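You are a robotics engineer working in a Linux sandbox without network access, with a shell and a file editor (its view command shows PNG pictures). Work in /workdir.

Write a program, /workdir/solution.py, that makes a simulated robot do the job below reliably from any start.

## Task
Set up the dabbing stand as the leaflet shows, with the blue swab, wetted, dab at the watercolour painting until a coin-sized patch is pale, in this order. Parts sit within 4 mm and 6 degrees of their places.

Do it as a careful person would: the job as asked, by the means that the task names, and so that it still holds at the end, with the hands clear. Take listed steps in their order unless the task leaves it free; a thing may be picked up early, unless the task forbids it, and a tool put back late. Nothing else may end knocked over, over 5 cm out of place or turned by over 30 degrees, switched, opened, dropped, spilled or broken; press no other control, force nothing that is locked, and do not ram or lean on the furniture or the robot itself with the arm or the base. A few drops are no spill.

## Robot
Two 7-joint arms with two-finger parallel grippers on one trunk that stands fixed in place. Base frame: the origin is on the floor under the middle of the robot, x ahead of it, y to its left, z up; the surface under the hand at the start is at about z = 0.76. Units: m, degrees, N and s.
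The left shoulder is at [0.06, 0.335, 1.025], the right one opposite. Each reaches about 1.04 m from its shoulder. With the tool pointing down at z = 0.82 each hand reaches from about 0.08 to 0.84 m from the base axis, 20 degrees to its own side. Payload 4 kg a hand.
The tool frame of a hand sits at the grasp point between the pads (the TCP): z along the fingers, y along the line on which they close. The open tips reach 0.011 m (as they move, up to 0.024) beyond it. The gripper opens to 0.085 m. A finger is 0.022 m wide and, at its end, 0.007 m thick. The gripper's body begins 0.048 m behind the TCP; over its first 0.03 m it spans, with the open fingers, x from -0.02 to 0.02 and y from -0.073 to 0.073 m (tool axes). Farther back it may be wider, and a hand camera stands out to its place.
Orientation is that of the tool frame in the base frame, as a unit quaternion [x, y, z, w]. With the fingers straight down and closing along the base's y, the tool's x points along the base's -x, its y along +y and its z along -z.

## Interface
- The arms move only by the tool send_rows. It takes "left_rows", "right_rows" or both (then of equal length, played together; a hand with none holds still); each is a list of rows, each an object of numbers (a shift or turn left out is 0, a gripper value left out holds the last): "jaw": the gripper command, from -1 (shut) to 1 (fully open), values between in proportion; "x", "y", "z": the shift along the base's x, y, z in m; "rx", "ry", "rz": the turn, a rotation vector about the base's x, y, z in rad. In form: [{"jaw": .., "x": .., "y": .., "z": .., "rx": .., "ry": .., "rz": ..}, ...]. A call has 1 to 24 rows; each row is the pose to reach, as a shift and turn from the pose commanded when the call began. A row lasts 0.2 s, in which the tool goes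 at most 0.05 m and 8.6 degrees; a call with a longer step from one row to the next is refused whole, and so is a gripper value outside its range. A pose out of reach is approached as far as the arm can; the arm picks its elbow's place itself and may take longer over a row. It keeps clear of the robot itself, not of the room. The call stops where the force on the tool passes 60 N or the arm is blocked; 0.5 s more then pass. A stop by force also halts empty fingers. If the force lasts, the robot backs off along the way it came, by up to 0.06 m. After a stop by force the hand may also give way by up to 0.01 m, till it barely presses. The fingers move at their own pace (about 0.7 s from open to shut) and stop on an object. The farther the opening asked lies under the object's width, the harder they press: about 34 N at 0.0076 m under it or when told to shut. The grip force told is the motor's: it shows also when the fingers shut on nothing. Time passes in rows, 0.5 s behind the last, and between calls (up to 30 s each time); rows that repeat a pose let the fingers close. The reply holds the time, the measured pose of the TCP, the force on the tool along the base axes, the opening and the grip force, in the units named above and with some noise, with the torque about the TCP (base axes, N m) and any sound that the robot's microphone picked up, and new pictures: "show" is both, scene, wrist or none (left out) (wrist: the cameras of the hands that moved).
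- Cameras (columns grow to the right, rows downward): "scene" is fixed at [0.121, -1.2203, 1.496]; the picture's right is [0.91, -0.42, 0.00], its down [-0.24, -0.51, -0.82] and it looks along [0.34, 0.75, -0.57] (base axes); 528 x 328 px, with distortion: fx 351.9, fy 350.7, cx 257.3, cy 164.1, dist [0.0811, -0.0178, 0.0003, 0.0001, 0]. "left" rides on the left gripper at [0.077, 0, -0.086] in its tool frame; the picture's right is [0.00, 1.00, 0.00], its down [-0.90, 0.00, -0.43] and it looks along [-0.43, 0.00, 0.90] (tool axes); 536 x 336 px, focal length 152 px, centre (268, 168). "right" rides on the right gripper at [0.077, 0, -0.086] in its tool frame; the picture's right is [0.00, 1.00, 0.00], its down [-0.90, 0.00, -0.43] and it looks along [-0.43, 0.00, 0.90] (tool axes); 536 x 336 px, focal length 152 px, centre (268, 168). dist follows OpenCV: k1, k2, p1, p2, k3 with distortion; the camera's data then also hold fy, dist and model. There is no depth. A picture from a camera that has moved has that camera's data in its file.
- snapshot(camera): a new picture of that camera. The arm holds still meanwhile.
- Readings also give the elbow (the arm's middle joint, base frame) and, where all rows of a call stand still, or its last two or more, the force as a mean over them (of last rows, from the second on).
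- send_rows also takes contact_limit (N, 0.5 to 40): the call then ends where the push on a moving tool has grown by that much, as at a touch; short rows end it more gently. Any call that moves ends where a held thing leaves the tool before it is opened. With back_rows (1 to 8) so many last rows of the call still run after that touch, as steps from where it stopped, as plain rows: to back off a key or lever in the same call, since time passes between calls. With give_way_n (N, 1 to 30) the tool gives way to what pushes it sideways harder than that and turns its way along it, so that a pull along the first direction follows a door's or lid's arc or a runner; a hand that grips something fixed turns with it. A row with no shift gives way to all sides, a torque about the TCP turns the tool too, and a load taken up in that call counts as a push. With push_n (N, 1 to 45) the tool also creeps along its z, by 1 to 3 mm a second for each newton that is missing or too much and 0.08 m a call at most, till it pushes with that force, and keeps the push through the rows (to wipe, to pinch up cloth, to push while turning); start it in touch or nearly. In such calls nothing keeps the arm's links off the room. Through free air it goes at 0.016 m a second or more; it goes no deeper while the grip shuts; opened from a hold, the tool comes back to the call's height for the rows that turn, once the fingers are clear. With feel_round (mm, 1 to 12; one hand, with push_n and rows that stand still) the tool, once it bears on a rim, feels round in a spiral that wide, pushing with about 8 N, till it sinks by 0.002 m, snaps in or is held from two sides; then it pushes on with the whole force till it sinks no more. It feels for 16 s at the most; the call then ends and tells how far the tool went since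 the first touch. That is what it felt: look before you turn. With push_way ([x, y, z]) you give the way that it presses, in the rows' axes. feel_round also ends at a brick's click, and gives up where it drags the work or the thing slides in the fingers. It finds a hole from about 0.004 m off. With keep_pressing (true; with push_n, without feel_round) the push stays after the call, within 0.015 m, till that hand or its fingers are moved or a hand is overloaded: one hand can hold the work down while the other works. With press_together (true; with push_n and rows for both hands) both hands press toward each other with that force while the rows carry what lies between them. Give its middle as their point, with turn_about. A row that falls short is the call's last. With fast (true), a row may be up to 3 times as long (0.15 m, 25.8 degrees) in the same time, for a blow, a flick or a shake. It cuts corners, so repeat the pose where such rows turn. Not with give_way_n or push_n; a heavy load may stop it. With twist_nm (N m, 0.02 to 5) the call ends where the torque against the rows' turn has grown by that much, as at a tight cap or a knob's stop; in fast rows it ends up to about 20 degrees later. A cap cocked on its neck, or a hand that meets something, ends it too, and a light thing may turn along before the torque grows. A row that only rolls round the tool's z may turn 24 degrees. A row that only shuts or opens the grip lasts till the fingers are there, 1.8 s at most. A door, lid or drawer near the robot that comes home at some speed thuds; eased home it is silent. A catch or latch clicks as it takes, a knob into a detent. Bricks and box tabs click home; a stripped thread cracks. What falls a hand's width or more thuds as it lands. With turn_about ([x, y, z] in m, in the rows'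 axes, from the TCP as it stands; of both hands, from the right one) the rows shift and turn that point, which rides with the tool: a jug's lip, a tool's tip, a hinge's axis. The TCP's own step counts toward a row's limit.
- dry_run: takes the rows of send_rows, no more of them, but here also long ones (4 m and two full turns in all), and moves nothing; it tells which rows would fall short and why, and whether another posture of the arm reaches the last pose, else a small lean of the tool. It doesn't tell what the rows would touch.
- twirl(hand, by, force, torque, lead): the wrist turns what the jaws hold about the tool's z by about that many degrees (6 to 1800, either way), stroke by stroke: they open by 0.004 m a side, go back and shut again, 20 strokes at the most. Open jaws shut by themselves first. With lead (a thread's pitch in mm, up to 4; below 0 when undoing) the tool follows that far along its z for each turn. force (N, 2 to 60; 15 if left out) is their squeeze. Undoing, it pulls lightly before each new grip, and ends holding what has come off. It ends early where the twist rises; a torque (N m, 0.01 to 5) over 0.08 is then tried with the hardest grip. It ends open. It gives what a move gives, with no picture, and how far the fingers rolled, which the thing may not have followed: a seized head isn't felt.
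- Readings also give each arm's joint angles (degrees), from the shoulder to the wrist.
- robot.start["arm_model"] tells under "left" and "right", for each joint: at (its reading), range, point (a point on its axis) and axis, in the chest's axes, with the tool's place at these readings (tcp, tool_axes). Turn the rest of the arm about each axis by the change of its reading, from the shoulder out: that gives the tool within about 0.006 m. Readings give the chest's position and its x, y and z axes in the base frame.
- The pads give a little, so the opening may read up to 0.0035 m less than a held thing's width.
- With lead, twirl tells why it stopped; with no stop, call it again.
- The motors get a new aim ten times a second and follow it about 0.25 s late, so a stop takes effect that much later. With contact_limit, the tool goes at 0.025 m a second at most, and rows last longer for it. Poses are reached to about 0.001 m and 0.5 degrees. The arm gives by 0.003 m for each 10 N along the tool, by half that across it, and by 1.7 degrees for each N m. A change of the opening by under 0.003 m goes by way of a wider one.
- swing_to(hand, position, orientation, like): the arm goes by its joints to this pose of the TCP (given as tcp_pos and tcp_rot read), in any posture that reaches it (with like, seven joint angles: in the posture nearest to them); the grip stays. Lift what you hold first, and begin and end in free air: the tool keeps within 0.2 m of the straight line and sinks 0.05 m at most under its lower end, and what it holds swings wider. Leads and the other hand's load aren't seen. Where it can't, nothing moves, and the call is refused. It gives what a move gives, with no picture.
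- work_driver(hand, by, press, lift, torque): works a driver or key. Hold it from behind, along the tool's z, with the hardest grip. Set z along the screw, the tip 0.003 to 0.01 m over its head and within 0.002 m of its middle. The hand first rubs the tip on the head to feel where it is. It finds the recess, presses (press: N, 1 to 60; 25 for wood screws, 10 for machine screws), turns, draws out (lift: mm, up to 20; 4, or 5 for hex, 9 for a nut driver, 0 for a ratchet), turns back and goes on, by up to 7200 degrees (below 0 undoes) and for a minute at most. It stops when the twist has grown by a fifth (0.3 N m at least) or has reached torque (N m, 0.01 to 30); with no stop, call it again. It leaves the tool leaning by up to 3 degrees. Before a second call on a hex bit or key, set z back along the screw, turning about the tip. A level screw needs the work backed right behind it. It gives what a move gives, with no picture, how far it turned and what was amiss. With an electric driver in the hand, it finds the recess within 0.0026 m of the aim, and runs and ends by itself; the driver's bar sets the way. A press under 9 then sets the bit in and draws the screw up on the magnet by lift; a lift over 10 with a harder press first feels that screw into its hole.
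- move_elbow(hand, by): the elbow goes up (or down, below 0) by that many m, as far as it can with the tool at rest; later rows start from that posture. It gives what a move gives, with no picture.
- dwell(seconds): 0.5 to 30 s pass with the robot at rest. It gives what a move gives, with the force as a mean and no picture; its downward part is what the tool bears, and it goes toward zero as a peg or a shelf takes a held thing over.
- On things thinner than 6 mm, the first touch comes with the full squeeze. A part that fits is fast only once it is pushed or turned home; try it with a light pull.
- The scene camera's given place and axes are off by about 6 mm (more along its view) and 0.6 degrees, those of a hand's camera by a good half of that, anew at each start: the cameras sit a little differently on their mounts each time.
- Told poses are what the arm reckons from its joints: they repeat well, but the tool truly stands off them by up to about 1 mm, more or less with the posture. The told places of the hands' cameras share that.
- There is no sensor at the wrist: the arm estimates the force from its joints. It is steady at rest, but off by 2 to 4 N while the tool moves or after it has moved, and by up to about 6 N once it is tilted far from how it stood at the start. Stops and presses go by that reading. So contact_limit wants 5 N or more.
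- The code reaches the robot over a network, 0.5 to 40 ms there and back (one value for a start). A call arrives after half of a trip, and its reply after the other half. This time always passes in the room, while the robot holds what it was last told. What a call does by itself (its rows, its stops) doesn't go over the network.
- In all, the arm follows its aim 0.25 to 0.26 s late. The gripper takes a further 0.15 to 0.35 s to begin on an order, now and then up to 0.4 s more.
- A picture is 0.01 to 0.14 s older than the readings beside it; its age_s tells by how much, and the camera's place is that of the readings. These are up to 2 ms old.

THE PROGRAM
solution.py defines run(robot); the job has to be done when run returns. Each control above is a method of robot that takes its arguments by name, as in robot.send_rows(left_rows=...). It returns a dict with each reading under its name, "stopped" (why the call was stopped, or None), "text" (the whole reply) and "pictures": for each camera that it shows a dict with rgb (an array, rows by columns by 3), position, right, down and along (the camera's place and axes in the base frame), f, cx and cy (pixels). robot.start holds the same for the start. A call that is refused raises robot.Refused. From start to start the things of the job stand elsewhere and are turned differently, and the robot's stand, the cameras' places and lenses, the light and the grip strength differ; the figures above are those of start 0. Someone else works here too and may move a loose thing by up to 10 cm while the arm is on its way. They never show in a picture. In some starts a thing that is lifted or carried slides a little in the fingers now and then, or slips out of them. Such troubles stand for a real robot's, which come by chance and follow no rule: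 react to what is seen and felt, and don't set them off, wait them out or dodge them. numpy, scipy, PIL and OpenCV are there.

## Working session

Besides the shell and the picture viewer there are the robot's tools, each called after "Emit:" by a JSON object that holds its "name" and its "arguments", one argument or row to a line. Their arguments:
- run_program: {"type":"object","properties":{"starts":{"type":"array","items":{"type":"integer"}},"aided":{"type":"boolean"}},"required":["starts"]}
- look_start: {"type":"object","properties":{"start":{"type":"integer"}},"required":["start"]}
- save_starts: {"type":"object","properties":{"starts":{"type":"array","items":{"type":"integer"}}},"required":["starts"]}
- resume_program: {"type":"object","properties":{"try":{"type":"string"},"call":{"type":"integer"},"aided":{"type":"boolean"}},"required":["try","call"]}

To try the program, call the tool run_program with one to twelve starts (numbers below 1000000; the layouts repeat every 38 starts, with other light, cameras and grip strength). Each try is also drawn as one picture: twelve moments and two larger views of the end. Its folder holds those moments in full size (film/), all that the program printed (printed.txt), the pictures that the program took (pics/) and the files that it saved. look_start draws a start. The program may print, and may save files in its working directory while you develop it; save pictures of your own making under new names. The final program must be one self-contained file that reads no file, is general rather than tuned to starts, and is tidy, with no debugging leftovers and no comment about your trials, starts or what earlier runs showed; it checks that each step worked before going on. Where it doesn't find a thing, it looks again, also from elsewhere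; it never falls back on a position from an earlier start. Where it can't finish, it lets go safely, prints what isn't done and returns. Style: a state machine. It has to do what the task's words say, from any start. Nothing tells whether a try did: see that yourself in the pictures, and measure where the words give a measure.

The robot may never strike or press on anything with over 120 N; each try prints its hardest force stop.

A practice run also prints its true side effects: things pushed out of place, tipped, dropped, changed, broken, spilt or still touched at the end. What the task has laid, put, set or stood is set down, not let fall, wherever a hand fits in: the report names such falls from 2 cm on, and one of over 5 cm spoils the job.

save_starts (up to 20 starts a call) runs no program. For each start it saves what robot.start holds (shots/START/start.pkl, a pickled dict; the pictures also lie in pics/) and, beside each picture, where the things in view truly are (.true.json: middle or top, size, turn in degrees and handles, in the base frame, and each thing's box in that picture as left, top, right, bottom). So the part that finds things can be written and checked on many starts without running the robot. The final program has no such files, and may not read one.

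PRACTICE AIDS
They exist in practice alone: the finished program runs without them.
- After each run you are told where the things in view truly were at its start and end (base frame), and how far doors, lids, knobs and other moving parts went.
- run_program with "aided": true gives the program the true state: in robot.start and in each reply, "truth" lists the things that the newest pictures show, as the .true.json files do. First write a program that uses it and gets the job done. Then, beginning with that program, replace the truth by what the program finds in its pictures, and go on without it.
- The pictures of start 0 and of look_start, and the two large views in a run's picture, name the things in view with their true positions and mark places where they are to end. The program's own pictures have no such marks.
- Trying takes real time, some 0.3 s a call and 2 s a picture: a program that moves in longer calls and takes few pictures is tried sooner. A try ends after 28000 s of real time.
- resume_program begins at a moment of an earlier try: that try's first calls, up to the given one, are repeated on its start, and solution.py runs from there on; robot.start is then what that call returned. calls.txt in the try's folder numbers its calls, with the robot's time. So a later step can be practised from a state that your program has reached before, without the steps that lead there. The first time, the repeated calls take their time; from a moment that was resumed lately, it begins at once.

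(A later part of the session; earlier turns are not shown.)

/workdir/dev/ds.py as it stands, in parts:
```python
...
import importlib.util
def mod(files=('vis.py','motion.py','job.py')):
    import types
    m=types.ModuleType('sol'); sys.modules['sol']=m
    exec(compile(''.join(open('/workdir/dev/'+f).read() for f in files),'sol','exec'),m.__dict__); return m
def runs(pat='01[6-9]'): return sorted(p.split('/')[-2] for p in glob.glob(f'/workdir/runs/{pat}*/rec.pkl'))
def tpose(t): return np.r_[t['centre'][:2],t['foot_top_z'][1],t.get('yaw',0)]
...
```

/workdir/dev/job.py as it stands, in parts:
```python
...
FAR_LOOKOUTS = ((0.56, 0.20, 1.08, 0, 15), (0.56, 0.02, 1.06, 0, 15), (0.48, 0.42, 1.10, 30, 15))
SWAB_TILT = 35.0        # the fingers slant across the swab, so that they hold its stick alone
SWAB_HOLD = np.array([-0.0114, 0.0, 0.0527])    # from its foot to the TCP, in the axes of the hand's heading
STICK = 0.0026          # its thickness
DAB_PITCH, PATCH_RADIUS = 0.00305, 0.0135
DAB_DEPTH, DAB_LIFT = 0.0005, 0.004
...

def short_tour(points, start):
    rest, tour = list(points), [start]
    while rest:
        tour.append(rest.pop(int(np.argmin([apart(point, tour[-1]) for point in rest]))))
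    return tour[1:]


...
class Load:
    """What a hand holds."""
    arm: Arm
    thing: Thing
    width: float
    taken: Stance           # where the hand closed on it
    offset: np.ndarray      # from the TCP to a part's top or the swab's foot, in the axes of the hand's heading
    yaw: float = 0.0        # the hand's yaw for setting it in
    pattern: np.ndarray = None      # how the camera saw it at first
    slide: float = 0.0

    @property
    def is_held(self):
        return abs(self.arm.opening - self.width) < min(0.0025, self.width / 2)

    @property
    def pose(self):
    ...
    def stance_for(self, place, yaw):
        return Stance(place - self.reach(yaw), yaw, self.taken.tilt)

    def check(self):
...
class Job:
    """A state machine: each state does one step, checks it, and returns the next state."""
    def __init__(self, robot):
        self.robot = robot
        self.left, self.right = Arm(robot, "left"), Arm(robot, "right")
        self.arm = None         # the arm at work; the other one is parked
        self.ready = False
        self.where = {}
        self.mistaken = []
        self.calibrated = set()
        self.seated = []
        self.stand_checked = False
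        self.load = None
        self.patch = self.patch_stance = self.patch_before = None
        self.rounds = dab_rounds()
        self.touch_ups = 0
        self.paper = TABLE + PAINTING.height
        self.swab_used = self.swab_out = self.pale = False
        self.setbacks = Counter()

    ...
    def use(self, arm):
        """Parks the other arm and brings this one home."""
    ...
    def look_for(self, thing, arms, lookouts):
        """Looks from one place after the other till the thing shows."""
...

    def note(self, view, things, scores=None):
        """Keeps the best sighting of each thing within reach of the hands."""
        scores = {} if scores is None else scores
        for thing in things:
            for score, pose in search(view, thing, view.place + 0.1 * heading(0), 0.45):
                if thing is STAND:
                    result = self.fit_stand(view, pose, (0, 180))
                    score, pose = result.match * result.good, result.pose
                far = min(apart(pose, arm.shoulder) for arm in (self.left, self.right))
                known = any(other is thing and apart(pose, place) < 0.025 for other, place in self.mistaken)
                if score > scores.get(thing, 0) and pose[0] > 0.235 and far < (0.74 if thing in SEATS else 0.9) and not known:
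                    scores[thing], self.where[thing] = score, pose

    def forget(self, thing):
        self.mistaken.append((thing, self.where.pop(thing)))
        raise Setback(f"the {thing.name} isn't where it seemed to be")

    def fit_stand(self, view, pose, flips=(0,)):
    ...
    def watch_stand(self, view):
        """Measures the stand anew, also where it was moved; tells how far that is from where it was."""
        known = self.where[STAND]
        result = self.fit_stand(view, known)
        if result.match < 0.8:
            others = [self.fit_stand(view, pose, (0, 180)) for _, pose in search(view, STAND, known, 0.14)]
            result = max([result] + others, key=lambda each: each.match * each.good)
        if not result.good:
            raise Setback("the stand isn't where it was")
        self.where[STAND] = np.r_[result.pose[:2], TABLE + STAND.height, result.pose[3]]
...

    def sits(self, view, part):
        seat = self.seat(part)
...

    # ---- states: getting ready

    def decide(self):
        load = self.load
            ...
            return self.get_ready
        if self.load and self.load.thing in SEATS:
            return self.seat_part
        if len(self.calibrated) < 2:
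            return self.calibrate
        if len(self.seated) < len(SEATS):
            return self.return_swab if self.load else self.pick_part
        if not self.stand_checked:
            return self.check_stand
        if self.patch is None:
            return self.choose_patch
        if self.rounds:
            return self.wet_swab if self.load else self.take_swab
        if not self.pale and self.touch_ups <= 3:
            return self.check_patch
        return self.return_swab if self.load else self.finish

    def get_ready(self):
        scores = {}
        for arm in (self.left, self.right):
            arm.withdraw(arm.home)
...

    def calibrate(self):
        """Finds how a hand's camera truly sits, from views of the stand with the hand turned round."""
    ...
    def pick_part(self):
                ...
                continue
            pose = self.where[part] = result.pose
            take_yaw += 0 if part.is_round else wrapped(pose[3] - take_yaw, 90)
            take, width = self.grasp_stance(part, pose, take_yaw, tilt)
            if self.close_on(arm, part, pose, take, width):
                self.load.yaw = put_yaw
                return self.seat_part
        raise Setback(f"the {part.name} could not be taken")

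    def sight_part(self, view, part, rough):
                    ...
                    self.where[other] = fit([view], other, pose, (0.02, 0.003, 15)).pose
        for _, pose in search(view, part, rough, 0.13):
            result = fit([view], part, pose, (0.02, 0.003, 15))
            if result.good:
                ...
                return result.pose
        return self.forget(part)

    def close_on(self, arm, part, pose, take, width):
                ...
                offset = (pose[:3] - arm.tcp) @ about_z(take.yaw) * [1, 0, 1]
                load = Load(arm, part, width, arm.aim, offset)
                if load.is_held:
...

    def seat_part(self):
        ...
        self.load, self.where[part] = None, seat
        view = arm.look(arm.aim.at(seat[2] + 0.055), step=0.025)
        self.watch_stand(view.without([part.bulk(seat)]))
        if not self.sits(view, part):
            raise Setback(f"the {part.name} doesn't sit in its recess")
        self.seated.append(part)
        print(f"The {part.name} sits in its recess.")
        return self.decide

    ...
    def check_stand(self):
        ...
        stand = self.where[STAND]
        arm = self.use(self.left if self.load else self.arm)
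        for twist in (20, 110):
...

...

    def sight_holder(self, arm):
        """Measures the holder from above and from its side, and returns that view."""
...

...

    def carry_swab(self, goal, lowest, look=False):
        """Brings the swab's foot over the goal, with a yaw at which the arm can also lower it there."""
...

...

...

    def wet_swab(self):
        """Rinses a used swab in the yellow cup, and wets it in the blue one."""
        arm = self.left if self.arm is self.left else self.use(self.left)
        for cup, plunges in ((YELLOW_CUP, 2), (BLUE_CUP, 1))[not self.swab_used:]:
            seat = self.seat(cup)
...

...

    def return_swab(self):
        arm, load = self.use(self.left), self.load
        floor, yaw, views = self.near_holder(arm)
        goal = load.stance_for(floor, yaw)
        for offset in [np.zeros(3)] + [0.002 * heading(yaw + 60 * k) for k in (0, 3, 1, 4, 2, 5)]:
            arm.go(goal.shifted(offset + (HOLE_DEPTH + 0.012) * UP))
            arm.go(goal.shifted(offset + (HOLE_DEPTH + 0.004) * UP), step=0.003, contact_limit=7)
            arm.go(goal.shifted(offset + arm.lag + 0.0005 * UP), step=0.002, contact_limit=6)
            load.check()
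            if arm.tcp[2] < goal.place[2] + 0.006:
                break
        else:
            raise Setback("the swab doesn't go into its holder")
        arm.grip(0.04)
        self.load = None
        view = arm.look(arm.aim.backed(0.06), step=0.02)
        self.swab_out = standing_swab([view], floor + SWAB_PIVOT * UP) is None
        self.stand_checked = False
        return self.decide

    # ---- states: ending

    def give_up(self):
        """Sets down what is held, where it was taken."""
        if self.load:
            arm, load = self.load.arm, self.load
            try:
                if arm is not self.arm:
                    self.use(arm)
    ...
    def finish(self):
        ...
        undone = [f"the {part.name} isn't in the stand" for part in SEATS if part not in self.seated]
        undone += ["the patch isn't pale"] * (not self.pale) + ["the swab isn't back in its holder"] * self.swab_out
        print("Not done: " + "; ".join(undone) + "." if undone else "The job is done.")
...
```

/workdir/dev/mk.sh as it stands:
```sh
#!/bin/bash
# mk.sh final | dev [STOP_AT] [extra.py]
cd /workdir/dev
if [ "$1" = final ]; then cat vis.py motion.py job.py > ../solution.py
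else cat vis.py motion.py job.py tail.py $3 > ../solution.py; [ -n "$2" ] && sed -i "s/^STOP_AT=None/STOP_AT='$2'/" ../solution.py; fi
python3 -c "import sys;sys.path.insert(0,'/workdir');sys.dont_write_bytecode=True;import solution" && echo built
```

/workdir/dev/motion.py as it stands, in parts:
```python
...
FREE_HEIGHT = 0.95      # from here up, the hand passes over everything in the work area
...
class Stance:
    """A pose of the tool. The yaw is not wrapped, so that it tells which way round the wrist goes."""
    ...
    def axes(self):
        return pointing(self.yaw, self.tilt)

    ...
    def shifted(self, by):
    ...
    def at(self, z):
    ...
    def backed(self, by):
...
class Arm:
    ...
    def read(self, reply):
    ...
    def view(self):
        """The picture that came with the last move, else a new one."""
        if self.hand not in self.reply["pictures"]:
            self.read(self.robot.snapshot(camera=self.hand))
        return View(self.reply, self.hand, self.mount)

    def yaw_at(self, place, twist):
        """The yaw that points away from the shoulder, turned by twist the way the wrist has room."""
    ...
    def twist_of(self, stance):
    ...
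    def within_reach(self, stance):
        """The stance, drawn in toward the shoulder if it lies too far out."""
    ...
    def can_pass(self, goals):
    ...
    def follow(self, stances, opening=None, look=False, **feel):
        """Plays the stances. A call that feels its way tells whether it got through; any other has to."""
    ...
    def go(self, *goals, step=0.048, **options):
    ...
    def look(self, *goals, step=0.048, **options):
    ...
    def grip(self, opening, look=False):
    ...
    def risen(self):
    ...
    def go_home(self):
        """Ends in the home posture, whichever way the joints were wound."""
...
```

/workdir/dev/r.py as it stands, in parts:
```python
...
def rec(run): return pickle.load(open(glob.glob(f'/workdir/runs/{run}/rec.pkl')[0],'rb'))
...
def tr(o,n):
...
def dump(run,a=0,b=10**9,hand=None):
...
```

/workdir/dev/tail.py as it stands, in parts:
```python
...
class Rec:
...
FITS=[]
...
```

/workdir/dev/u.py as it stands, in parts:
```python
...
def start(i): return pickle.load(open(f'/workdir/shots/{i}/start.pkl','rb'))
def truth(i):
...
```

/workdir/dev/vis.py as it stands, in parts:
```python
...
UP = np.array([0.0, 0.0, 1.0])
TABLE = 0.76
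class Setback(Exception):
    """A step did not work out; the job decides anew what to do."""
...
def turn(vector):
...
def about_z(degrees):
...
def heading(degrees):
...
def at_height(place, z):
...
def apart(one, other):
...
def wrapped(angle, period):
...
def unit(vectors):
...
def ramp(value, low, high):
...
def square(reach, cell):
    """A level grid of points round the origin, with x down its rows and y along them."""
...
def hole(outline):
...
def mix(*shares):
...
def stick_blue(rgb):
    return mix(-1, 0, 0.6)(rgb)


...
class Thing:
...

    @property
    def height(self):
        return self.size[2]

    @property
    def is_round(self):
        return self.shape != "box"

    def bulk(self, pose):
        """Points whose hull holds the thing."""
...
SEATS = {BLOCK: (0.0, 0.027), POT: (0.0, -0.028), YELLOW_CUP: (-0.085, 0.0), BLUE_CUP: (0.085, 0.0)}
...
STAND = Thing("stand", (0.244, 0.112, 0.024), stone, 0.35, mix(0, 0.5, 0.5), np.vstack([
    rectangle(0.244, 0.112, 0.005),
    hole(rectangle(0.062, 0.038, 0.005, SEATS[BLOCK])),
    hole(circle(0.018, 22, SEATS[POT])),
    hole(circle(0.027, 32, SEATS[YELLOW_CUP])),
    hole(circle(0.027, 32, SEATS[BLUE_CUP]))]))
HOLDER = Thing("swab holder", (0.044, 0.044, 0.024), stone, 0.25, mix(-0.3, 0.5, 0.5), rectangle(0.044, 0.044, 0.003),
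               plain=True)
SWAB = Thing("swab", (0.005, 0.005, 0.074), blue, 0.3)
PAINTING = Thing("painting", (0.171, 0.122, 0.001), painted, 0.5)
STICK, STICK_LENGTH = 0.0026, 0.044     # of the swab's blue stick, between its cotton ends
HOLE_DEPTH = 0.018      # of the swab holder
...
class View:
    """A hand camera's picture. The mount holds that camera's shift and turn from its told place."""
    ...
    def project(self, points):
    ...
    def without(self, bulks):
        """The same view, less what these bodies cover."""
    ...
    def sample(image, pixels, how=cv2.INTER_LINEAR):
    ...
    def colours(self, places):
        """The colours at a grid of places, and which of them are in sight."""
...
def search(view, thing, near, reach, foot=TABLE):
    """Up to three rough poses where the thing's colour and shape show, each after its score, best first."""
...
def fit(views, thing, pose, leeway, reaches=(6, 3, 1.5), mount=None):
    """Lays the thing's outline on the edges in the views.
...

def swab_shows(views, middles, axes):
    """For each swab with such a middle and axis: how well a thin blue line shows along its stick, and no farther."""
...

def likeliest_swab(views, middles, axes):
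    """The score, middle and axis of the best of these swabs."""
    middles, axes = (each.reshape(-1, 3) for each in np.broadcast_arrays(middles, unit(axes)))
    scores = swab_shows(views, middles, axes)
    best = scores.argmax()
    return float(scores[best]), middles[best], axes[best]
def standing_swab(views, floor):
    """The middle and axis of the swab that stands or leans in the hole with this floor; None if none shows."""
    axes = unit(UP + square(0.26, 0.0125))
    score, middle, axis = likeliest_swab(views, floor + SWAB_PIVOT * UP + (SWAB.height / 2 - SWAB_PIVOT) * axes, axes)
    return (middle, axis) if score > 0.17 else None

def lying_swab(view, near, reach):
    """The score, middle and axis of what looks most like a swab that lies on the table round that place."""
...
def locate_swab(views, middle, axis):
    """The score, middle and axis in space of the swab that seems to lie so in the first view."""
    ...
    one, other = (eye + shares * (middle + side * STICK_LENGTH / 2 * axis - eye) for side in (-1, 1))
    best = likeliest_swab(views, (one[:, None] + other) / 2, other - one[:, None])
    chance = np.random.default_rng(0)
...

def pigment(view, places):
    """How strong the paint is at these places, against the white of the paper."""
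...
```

```bash
cd /workdir/dev; python3 - <<'E'
s=open('vis.py').read()
s=s.replace('''    return mix(-1, 0, 0.6)(rgb)
''','''    return mix(-0.7, -0.7, 1)(rgb)
''')
a=s.index('def swab_shows'); b=s.index('def likeliest_swab')
s=s[:a]+'''def swab_shows(view, middles, axes):
    """For each swab with such a middle and axis: how well a thin blue line shows there, with two light ends."""
    steps = np.arange(-0.033, 0.0331, 0.002)
    points, on_stick = middles[:, None] + steps[:, None] * axes[:, None], abs(steps) < STICK_LENGTH / 2
    pixels = view.project(points)
    along = pixels[:, -1:] - pixels[:, :1]
    gap = np.maximum(0.004 * view.focal / np.linalg.norm(points - view.place, axis=-1, keepdims=True), 2.5)
    across = gap * along[..., ::-1] * [-1, 1] / np.maximum(np.linalg.norm(along, axis=-1, keepdims=True), 1e-6)
    rgb, seen = view.colours(points)
    beside = np.maximum(*(stick_blue(view.sample(view.rgb, pixels + side * across)) for side in (-1, 1)))
    line = np.tanh((stick_blue(rgb) - beside) / 0.25) * ramp(rgb[..., 2] - rgb[..., 0], -0.05, 0.08) * seen
    ends = np.minimum(*(ramp(rgb[:, side * steps > 0.024].min(-1), 0.15, 0.4).mean(1) for side in (-1, 1)))
    stick, beyond = line[:, on_stick], np.maximum(line[:, ~on_stick], 0)
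    return (stick.mean(1) - beyond.mean(1)) * ends - 0.5 * stick.std(1)


'''+s[b:]
s=s.replace("    scores = swab_shows(views, middles, axes)\n","    scores = np.mean([swab_shows(view, middles, axes) for view in views], 0)\n")
open('vis.py','w').write(s)
E
python3 t19.py | grep -v "lying 017"; python3 - <<'E'
import sys; sys.path.insert(0,'/workdir/dev')
from ds import *
S=mod()
for run in ['017_start2','017_start3','017_start4','017_start6','018_start3','018_start41','018_start5','018_start8']:
    try: R=rec(run)
    except Exception as e: continue
    L=R['log']; n=0
    for i,(tag,o,c) in enumerate(L):
        if ('take_swab' in tag or 'return_swab' in tag) and tr(o,'holder') and tr(o,'swab') and 'look_for' not in tag and n<5:
            sw=tr(o,'swab'); fl=tpose(tr(o,'holder'))[:3]-0.018*S.UP; n+=1
            axes = S.unit(S.UP + S.square(0.26, 0.0125))
            sc,m,a=S.likeliest_swab([S.View(o,'left',R['mount']['left'])], fl + S.SWAB_PIVOT * S.UP + (0.037 - S.SWAB_PIVOT) * axes, axes)
            print(run,c,tag[-30:],f'{sc:.2f}',sw['centre'],sw['tilt'],o['left_grip_width'])
E
```

```text
019_start10 130 0.77 [0.6962 0.3512 0.803 ] [-0.025  -0.025   0.9994] ([0.697, 0.352, 0.803], 0)
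019_start12 117 0.65 [0.7544 0.356  0.803 ] [0.0125 0.     0.9999] ([0.754, 0.356, 0.803], 0)
019_start13 129 0.37 [0.7575 0.3615 0.8029] [-0.0499  0.0499  0.9975] ([0.759, 0.36, 0.803], 0)
019_start15 138 0.75 [0.7516 0.41   0.803 ] [-0.0125  0.      0.9999] ([0.752, 0.411, 0.803], 0)
  lying 019_start15 189 left 0.80 [0.642 0.338 0.763] [0.866 0.5   0.   ] [0.646, 0.338, 0.767] 98 d0.25 0.3s
019_start16 115 0.67 [0.685 0.336 0.803] [0. 0. 1.] ([0.685, 0.336, 0.803], 0)
019_start7 123 0.47 [0.7686 0.239  0.803 ] [-0.0125  0.      0.9999] ([0.769, 0.239, 0.803], 0)
017_start2 139 de/take_swab/sight_holder/look 0.54 [0.77, 0.286, 0.803] 0 0.0852
017_start2 140 _main/_run_code/take_swab/look 0.53 [0.77, 0.286, 0.803] 0 0.0304
017_start2 145 _main/_run_code/take_swab/look 0.00 [0.77, 0.287, 0.833] 0 0.0024
017_start3 116 de/take_swab/sight_holder/look 0.45 [0.711, 0.333, 0.803] 0 0.064
017_start3 117 _main/_run_code/take_swab/look 0.36 [0.711, 0.333, 0.803] 0 0.03
017_start3 127 de/take_swab/sight_holder/look 0.20 [0.717, 0.335, 0.803] 12 0.0
017_start3 128 _main/_run_code/take_swab/look 0.42 [0.717, 0.335, 0.803] 12 0.03
017_start3 133 _main/_run_code/take_swab/look 0.00 [0.718, 0.334, 0.832] 11 0.0024
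017_start4 118 de/take_swab/sight_holder/look 0.83 [0.733, 0.383, 0.803] 0 0.0648
017_start4 119 _main/_run_code/take_swab/look 0.73 [0.733, 0.383, 0.803] 0 0.0296
017_start4 124 _main/_run_code/take_swab/look 0.00 [0.732, 0.384, 0.833] 0 0.0028
017_start6 125 de/take_swab/sight_holder/look 0.51 [0.715, 0.24, 0.803] 0 0.0851
017_start6 126 _main/_run_code/take_swab/look 0.29 [0.715, 0.24, 0.803] 0 0.0297
017_start6 131 _main/_run_code/take_swab/look 0.00 [0.715, 0.239, 0.833] 0 0.0029
```

```bash
cd /workdir/dev; grep -n "swab_shows\|def standing_swab\|def lying_swab\|def locate_swab\|plain" vis.py; grep -n "def " job.py | wc -l; cp job.py job_019.py
```

```text
158:    plain: bool = False         # its sides look like its top, so that only the silhouette shows
214:               plain=True)
317:    if thing.plain:
393:def swab_shows(view, middles, axes):
412:    scores = np.mean([swab_shows(view, middles, axes) for view in views], 0)
417:def standing_swab(views, floor):
424:def lying_swab(view, near, reach):
433:def locate_swab(views, middle, axis):
45
```

```bash
cd /workdir/dev; python3 - <<'E'
s=open('vis.py').read()
s=s.replace('''    @property
    def good(self):
        return self.match > 0.6 and self.visible > 0.2
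''','''    @property
    def good(self):
        return self.match > 0.6 and self.visible > 0.2

    @property
    def merit(self):
        return self.match * self.good
''')
s=s.replace('''    """The middle and axis of the swab that stands or leans in the hole with this floor; None if none shows."""''','''    """The foot and axis of the swab that stands or leans in the hole with this floor; None if none shows."""''')
s=s.replace("    return (middle, axis) if score > 0.17 else None","    return (middle - SWAB.height / 2 * axis, axis) if score > 0.14 else None")
open('vis.py','w').write(s)

s=open('motion.py').read()
s=s.replace('''            self.read(self.robot.snapshot(camera=self.hand))
''','''            self.reply = {**self.reply, "pictures": self.robot.snapshot(camera=self.hand)["pictures"]}
''')
open('motion.py','w').write(s)

s=open('job.py').read()
def sub(a,b,new):
    global s
    i=s.index(a); j=s.index(b,i); s=s[:i]+new+s[j:]
def rep(a,b):
    global s
    assert s.count(a)==1,(a,s.count(a)); s=s.replace(a,b)
rep("STICK = 0.0026          # its thickness\n","")
rep('''def short_tour(points''','''def swab_grasp(foot, axis, yaw):
    """The stance that takes a swab with this foot and axis, and the swab's axes with x toward the fingertips."""
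    lean = math.atan2(axis @ heading(yaw), axis[2])
    axes = about_z(yaw) @ turn([0, lean, 0])
    return Stance(foot + axes @ SWAB_HOLD, yaw, SWAB_TILT - math.degrees(lean)), axes


def short_tour(points''')
rep('''    yaw: float = 0.0        # the hand's yaw for setting it in
''','''    tilt: float             # of the hand, at which the thing is upright
    yaw: float = 0.0        # of the hand, for setting a part in
    firm: bool = True
''')
rep("yaw, self.taken.tilt)","yaw, self.tilt)")
rep("load = Load(arm, part, width, arm.aim, offset)","load = Load(arm, part, width, arm.aim, offset, take.tilt)")
rep("self.swab_used = self.swab_out = self.pale = False","self.swab_used = self.pale = False")
rep("        self.where = {}\n","        self.where = {}         # the swab is listed only while it is lost, with the place to search round\n")
sub("    def note(self","    def forget(",'''    def note(self, view, things, scores=None):
        """Keeps the best sighting of each thing within reach of the hands."""
        scores = {} if scores is None else scores
        for thing in things:
            for score, pose in search(view, thing, view.place + 0.1 * heading(0), 0.45):
                if thing is STAND:
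                    result = self.fit_stand(view, pose, (0, 180))
                    score, pose = result.merit, result.pose
                elif thing is not PAINTING:
                    score *= fit([view], thing, pose, (0.02, 0.003, 15), (3, 1.5)).match ** 2
                far = min(apart(pose, arm.shoulder) for arm in (self.left, self.right))
                in_reach = pose[0] > 0.235 and far < (0.74 if thing in SEATS else 0.9)
                known = any(other is thing and apart(pose, place) < 0.025 for other, place in self.mistaken)
                if in_reach and not known and score > scores.get(thing, 0):
                    scores[thing], self.where[thing] = score, pose

''')
rep("result = max([result] + others, key=lambda each: each.match * each.good)","result = max([result] + others, key=lambda each: each.merit)")
sub("    def sits(self","    # ---- states: getting ready",'''    def is_seat(self, part, pose):
        seat = self.seat(part)
        square_on = part.is_round or abs(wrapped(pose[3] - seat[3], 180)) < 5
        return square_on and np.linalg.norm(pose[:3] - seat[:3]) < 0.004

    def sits(self, view, part):
        result = fit([view], part, self.seat(part), (0.01, 0.0003, 10), (4, 2, 1.5))
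        return result.good and self.is_seat(part, result.pose)

''')
sub("        if self.load and self.load.thing in SEATS:","    def get_ready",'''        if self.load and self.load.thing in SEATS:
            return self.seat_part
        if self.load:
            return self.wet_swab if self.rounds and self.stand_checked and self.load.firm else self.return_swab
        if len(self.calibrated) < 2:
            return self.calibrate
        if len(self.seated) < len(SEATS):
            return self.pick_part
        if not self.stand_checked:
            return self.check_stand
        if self.patch is None:
            return self.choose_patch
        if SWAB in self.where:
            return self.recover_swab
        if self.rounds:
            return self.take_swab
        return self.finish if self.pale or self.touch_ups > 3 else self.check_patch

''')
rep('''            pose = self.where[part] = result.pose
            take_yaw +=''','''            pose = self.where[part] = result.pose
            if self.is_seat(part, pose):
                return self.note_seated(part)
            take_yaw +=''')
rep('''        raise Setback(f"the {part.name} could not be taken")
''','''        return self.forget(part)
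''')
rep('''        for _, pose in search(view, part, rough, 0.13):
            result''','''        for pose in [pose for _, pose in search(view, part, rough, 0.13)] + [rough]:
            result''')
rep('''        view = arm.look(arm.aim.at(seat[2] + 0.055), step=0.025)
        self.watch_stand(view.without([part.bulk(seat)]))
        if not self.sits(view, part):
            raise Setback(f"the {part.name} doesn't sit in its recess")
        self.seated.append(part)
''','''        if not self.sits(arm.look(arm.aim.at(seat[2] + 0.055), step=0.025), part):
            raise Setback(f"the {part.name} doesn't sit in its recess")
        return self.note_seated(part)

    def note_seated(self, part):
        self.seated.append(part)
''')
rep("arm = self.use(self.left if self.load else self.arm)","arm = self.use(self.arm)")
sub("    def sight_holder(","    def carry_swab(",'''    def sight_holder(self, view):
        """The holder's pose, also where it was moved."""
        known = self.where[HOLDER]
        guesses = [known] + [pose for _, pose in search(view, HOLDER, known, 0.12)]
        result = max((fit([view], HOLDER, pose, (0.02, 0, 15)) for pose in guesses), key=lambda each: each.merit)
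        return result.pose if result.merit > 0.72 else self.forget(HOLDER)

    def take_swab(self):
        """Looks at the swab in its holder from the side and from behind, and draws it out."""
        if HOLDER not in self.where:
            self.look_for(HOLDER, (self.left,), FAR_LOOKOUTS)
        arm, holder = self.use(self.left), self.where[HOLDER]
        yaw = arm.yaw_at(holder, 80)
        stance = Stance(at_height(holder, TABLE + 0.14) - 0.04 * heading(yaw), yaw, 8)
        aside = arm.look(arm.within_reach(stance), opening=0.06)
        holder = self.where[HOLDER] = self.sight_holder(aside)
        yaw = arm.yaw_at(holder, 10)
        near = Stance(holder[:3] + about_z(yaw) @ SWAB_HOLD + 0.03 * (UP - heading(yaw)), yaw, SWAB_TILT)
        behind = arm.look(near.at(arm.aim.place[2]), near, opening=0.04)
        result = fit([aside, behind], HOLDER, holder, (0.01, 0, 8), (4, 2, 1.5))
        if not result.good:
            raise Setback("the two views of the holder don't agree")
        self.where[HOLDER] = result.pose
        swab = standing_swab([aside, behind], result.pose[:3] - HOLE_DEPTH * UP)
        if swab is None:
            self.where[SWAB] = result.pose
            raise Setback("the swab isn't in its holder")
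        self.close_on_swab(*swab, yaw)
        arm.go(arm.aim.shifted(0.03 * UP), step=0.008)
        return self.decide

    def close_on_swab(self, foot, axis, yaw):
        """Brings the fingers round the stick, as far as there is room for them, and takes it."""
        arm = self.arm
        take, axes = swab_grasp(foot, axis, yaw)
        before = take.shifted(-0.035 * axes[:, 0])
        if arm.go(before, step=0.012, opening=0.02, contact_limit=8):
            arm.go(take.shifted(arm.lag), step=0.004, contact_limit=6)
            arm.grip(0.0)
        offset = (foot - arm.tcp) @ axes * [1, 0, 1]
        load = Load(arm, SWAB, STICK, arm.aim, offset, SWAB_TILT, firm=offset[0] + SWAB_HOLD[0] < 0.003)
        if not load.is_held:
            arm.grip(0.02)
            arm.go(arm.aim.backed(0.06))
            raise Setback("the fingers didn't close on the swab's stick")
        self.load = load

    def find_swab(self):
        """Looks round where the swab was lost; returns its middle and axis, and the views of it."""
        arm, lost = self.use(self.left), self.where[SWAB]
        for aside in ((0, 0), (0, 0.13), (0, -0.13), (-0.13, 0), (0.1, 0), (-0.13, 0.15), (-0.13, -0.15)):
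            place = at_height(lost, TABLE + 0.14) + [*aside, 0]
            place[:2] = np.clip(place[:2], (0.33, -0.25), (0.85, 0.6))
            view = arm.look(arm.within_reach(Stance(place, arm.yaw_at(place, 30), 10)), opening=0.085)
            score, middle, axis = lying_swab(view, place, 0.2)
            if score < 0.12:
                continue
            across = unit(np.cross(UP, axis))
            views = [arm.look(arm.within_reach(Stance(at_height(middle, TABLE + 0.14) + side * across,
                                                      arm.yaw_at(middle, 30), 10))) for side in (0.06, -0.06)]
            score, middle, axis = locate_swab(views, *lying_swab(views[0], middle, 0.04)[1:])
            if score > 0.22:
                return middle, axis, views
        del self.where[SWAB]
        raise Setback("the swab is nowhere to be seen")

    def recover_swab(self):
        """Picks up a swab that has fallen, with the hand laid low along it."""
        arm = self.left
        middle, axis, views = self.find_swab()
        self.where[SWAB] = middle
        if abs(axis[2]) > 0.9:
            del self.where[SWAB]
            return self.decide
        options = []
        for top in (axis, -axis):
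            for skew in (0, -10, 10, -20, 20):
                yaw = math.degrees(math.atan2(top[1], top[0])) + skew
                yaw = arm.yaw_at(middle, 135) + wrapped(yaw - arm.yaw_at(middle, 135), 360)
                upper = about_z(skew) @ top
                take, _ = swab_grasp(middle - SWAB.height / 2 * upper, upper, yaw)
                if top[2] > -0.2:
                    options.append((abs(arm.twist_of(take) - 170) + 8 * abs(skew), take, upper))
        for _, take, upper in sorted(options, key=lambda option: option[0]):
            above = arm.within_reach(Stance(at_height(take.place, FREE_HEIGHT), take.yaw, take.tilt))
            if arm.can_pass([arm.risen(), above, take.shifted(0.08 * UP), take]):
                break
        else:
            raise Setback("the swab lies out of the hand's reach")
        close = arm.look(arm.risen(), above, take.shifted(0.08 * UP), opening=0.06)
        _, middle, _ = refine_swab([*views, close], middle, axis)
        self.close_on_swab(middle - SWAB.height / 2 * upper, upper, take.yaw)
        del self.where[SWAB]
        arm.go(arm.aim.shifted(0.08 * UP), step=0.015)
        arm.go(above)
        arm.go_home()
        return self.decide

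''')
rep("        arm = self.left if self.arm is self.left else self.use(self.left)\n","        arm = self.arm\n")
sub("    def return_swab(","    # ---- states: ending",'''    def return_swab(self):
        """Stands the swab in its holder; if it bears on the holder's top, feels round for the hole."""
        arm, load = self.arm, self.load
        if HOLDER not in self.where:
            self.look_for(HOLDER, (arm,), FAR_LOOKOUTS)
        known = self.where[HOLDER]
        self.carry_swab(known, TABLE, look=True)
        seen = self.sight_holder(arm.view())
        if apart(seen, known) > 0.004:
            self.where[HOLDER] = seen
            raise Setback("the holder has been moved")
        floor = known[:3] - HOLE_DEPTH * UP
        goal = load.stance_for(floor, arm.aim.yaw)
        arm.go(goal.shifted((HOLE_DEPTH + 0.012) * UP))
        arm.go(goal.shifted((HOLE_DEPTH + 0.004) * UP), step=0.003, contact_limit=7)
        arm.go(goal.shifted(arm.lag + 0.0005 * UP), step=0.002, contact_limit=6)
        if arm.tcp[2] > goal.place[2] + 0.008:
            arm.follow([arm.aim] * 3, push_n=6, feel_round=4, push_way=[0, 0, -1])
        load.check()
        if arm.tcp[2] > goal.place[2] + 0.008:
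            raise Setback("the swab doesn't go into its holder")
        arm.grip(0.04)
        self.load, self.stand_checked = None, False
        if standing_swab([arm.look(arm.aim.backed(0.06), step=0.02)], floor) is None:
            self.where[SWAB] = known
        return self.decide

''')
rep('''["the swab isn't back in its holder"] * self.swab_out''','''["the swab isn't back in its holder"] * (SWAB in self.where)''')
open('job.py','w').write(s)

s=open('vis.py').read()
sub("    best = likeliest_swab(views, (one[:, None]","def pigment",'''    return refine_swab(views, *likeliest_swab(views, (one[:, None] + other) / 2, other - one[:, None])[1:])


def refine_swab(views, middle, axis):
    """The score, middle and axis of the best of many swabs scattered ever more closely round this one."""
    chance = np.random.default_rng(0)
    for spread in (0.002, 0.001, 0.0005, 0.0003):
        shifts, bends = spread * chance.normal(size=(2, 1500, 3))
        score, middle, axis = likeliest_swab(views, middle + shifts, axis + 40 * bends)
    return score, middle, axis


''')
open('vis.py','w').write(s)
E
cat > t22.py <<'E'
from ds import *
S=mod()
class Rb:
    Refused=Exception
NMS={S.BLOCK:'pink blotting block',S.POT:'black swab pot',S.YELLOW_CUP:'yellow rinse cup',S.BLUE_CUP:'blue water cup',S.STAND:'stone dabbing stand'}
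for run in runs('01[679]'):
    R=rec(run); rb=Rb(); rb.start=R['log'][0][1]; j=S.Job(rb); sc={}; T=truth(int(run.split('start')[1])%38)
    for tag,o,c in R['log']:
        if 'get_ready' in tag:
            h=list(o['pictures'])[-1]; j.note(S.View(o,h,np.zeros(6)),[S.STAND,*S.SEATS],sc)
    print(run,' '.join(f"{t.name[:6]} {sc[t]:.2f} {1000*S.apart(j.where[t],T[n]['centre']):4.0f} |" if t in j.where else f'{t.name[:6]}  --       |' for t,n in NMS.items()))
E
python3 t22.py
```

```text
016_start2 pink b 1.00    6 | black  0.77    5 | yellow 0.75    5 | blue c 0.49   11 | stand 1.00    1 |
016_start3 pink b 0.97    1 | black  0.42    3 | yellow 0.67    2 | blue c 0.51    3 | stand 1.00    2 |
016_start5 pink b 0.98    3 | black  0.73    5 | yellow 0.78    5 | blue c 0.50    4 | stand 1.00    6 |
016_start9 pink b 0.84   10 | black  0.54    5 | yellow 0.68    6 | blue c 0.46    6 | stand 1.00    4 |
017_start2 pink b 1.00    4 | black  0.78    6 | yellow 0.71    5 | blue c 0.50    9 | stand 1.00    2 |
017_start3 pink b 0.97    2 | black  0.46    5 | yellow 0.65    2 | blue c 0.49    4 | stand 1.00    2 |
017_start4 pink b 0.95    1 | black  0.82    4 | yellow 0.71    2 | blue c 0.59    3 | stand 1.00    3 |
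017_start6 pink b 0.98    2 | black  0.71    6 | yellow 0.53    2 | blue c 0.38   10 | stand 1.00    7 |
019_start10 pink b 0.92    2 | black  0.80    7 | yellow 0.72    3 | blue c 0.53    5 | stand 1.00    4 |
019_start11 pink b 1.00    3 | black  0.55    1 | yellow 0.76    1 | blue c 0.60    4 | stand 1.00    2 |
019_start12 pink b 1.00    5 | black  0.62    3 | yellow 0.65    0 | blue c 0.55    4 | stand 1.00    4 |
019_start13 pink b 0.99    5 | black  0.62    2 | yellow 0.64    3 | blue c 0.47    1 | stand 1.00    3 |
019_start15 pink b 0.81   11 | black  0.65    4 | yellow 0.80    5 | blue c 0.48    4 | stand 0.99    7 |
019_start16 pink b 0.94    6 | black  0.80    4 | yellow 0.76    7 | blue c 0.45    7 | stand 0.98    6 |
019_start3 pink b 0.97    3 | black  0.45    4 | yellow 0.66    2 | blue c 0.54    4 | stand 1.00    2 |
019_start7 pink b 0.82    4 | black  0.65    3 | yellow 0.84    4 | blue c 0.41    2 | stand 1.00    2 |
```

```bash
cd /workdir/dev; python3 - <<'E'
s=open('job.py').read()
def sub(a,b,new):
    global s
    i=s.index(a); j=s.index(b,i); s=s[:i]+new+s[j:]
def rep(a,b):
    global s
    assert s.count(a)==1,(a,s.count(a)); s=s.replace(a,b)
rep('''    def take_swab(self):
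        """Looks at the swab in its holder from the side and from behind, and draws it out."""
''','''    def swab_in_holder(self):
        """Looks at the holder from the side and from behind; returns the swab's foot and axis, or None."""
''')
sub("        swab = standing_swab([aside, behind]","    def close_on_swab",'''        return standing_swab([aside, behind], result.pose[:3] - HOLE_DEPTH * UP)

    def take_swab(self):
        arm, swab = self.left, self.swab_in_holder()
        if swab is None:
            self.where[SWAB] = self.where[HOLDER]
            raise Setback("the swab isn't in its holder")
        self.close_on_swab(*swab, arm.aim.yaw)
        arm.go(arm.aim.shifted(0.03 * UP), step=0.008)
        return self.decide

''')
rep('''        del self.where[SWAB]
        raise Setback("the swab is nowhere''','''        raise Setback("the swab is nowhere''')
sub("        middle, axis, views = self.find_swab()","        options = []",'''        if HOLDER in self.where and apart(self.where[SWAB], self.where[HOLDER]) < 0.04 and self.swab_in_holder():
            del self.where[SWAB]
            return self.decide
        middle, axis, views = self.find_swab()
        self.where[SWAB] = middle
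''')
open('job.py','w').write(s)
E
cat > x2.py <<'E'

def run(robot):
    global REC
    REC=r=Rec(robot); j=Job(r)
    def T(n):
        for _,o,_ in r.log[::-1]:
            for t in o.get('truth') or []:
                if t['name']==n: return t
    def sw(tag):
        j.left.look(contact_limit=40); t=T('blue swab'); print(tag,len(r.calls),'swab',t['centre'],t['tilt'],'rel',(np.array(t['centre'])-j.left.tcp).round(4),'w',j.left.opening)
    def attempt(f):
        try: f(); return True
        except (Setback,robot.Refused) as e: print('  !',f.__name__,len(r.calls),e); return False
    rng=np.random.default_rng(int(abs(robot.start['left_tcp_pos'][0])*1e4))
    try:
        j.get_ready(); j.calibrated.add(j.right); j.calibrate(); j.take_swab()
        for k in range(2):
            off=0.0026*heading(rng.uniform(0,360)); j.where[HOLDER]=j.where[HOLDER]+np.r_[off,0]
            true_sight=j.sight_holder; j.sight_holder=lambda v: j.where[HOLDER]
            ok=attempt(j.return_swab); j.sight_holder=true_sight; sw(f'feel {off.round(4)} {ok}')
            if not j.load: j.take_swab()
        H=np.array(T('stone swab holder')['centre']); P=np.array(T('watercolour painting')['centre'])
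        spots=[H+[-0.09,-0.02,0],P,(H+P)/2+[-0.04,0,0],P+[-0.11,0.05,0]]
        for k in rng.permutation(4)[:2]:
            j.carry_swab(spots[k],0.8); j.left.grip(0.03); j.decide(); sw(f'dropped {k}')
            for n in range(2):
                if attempt(j.recover_swab): break
                j.decide()
            if not j.load: break
            print('  offset',j.load.offset.round(4),j.load.firm); sw('recovered')
            for n in range(2):
                if attempt(j.return_swab): break
                sw('failed return'); j.decide()
                if not j.load: break
            sw('returned')
            if j.load or SWAB in j.where: break
            j.take_swab()
    finally: pickle.dump({'log':r.log,'calls':r.calls,'fits':FITS,'mount':{a.hand:a.mount for a in(j.left,j.right)},'patch':j.patch},open('rec.pkl','wb'))
E
./mk.sh dev "" x2.py
```

```text
built
```

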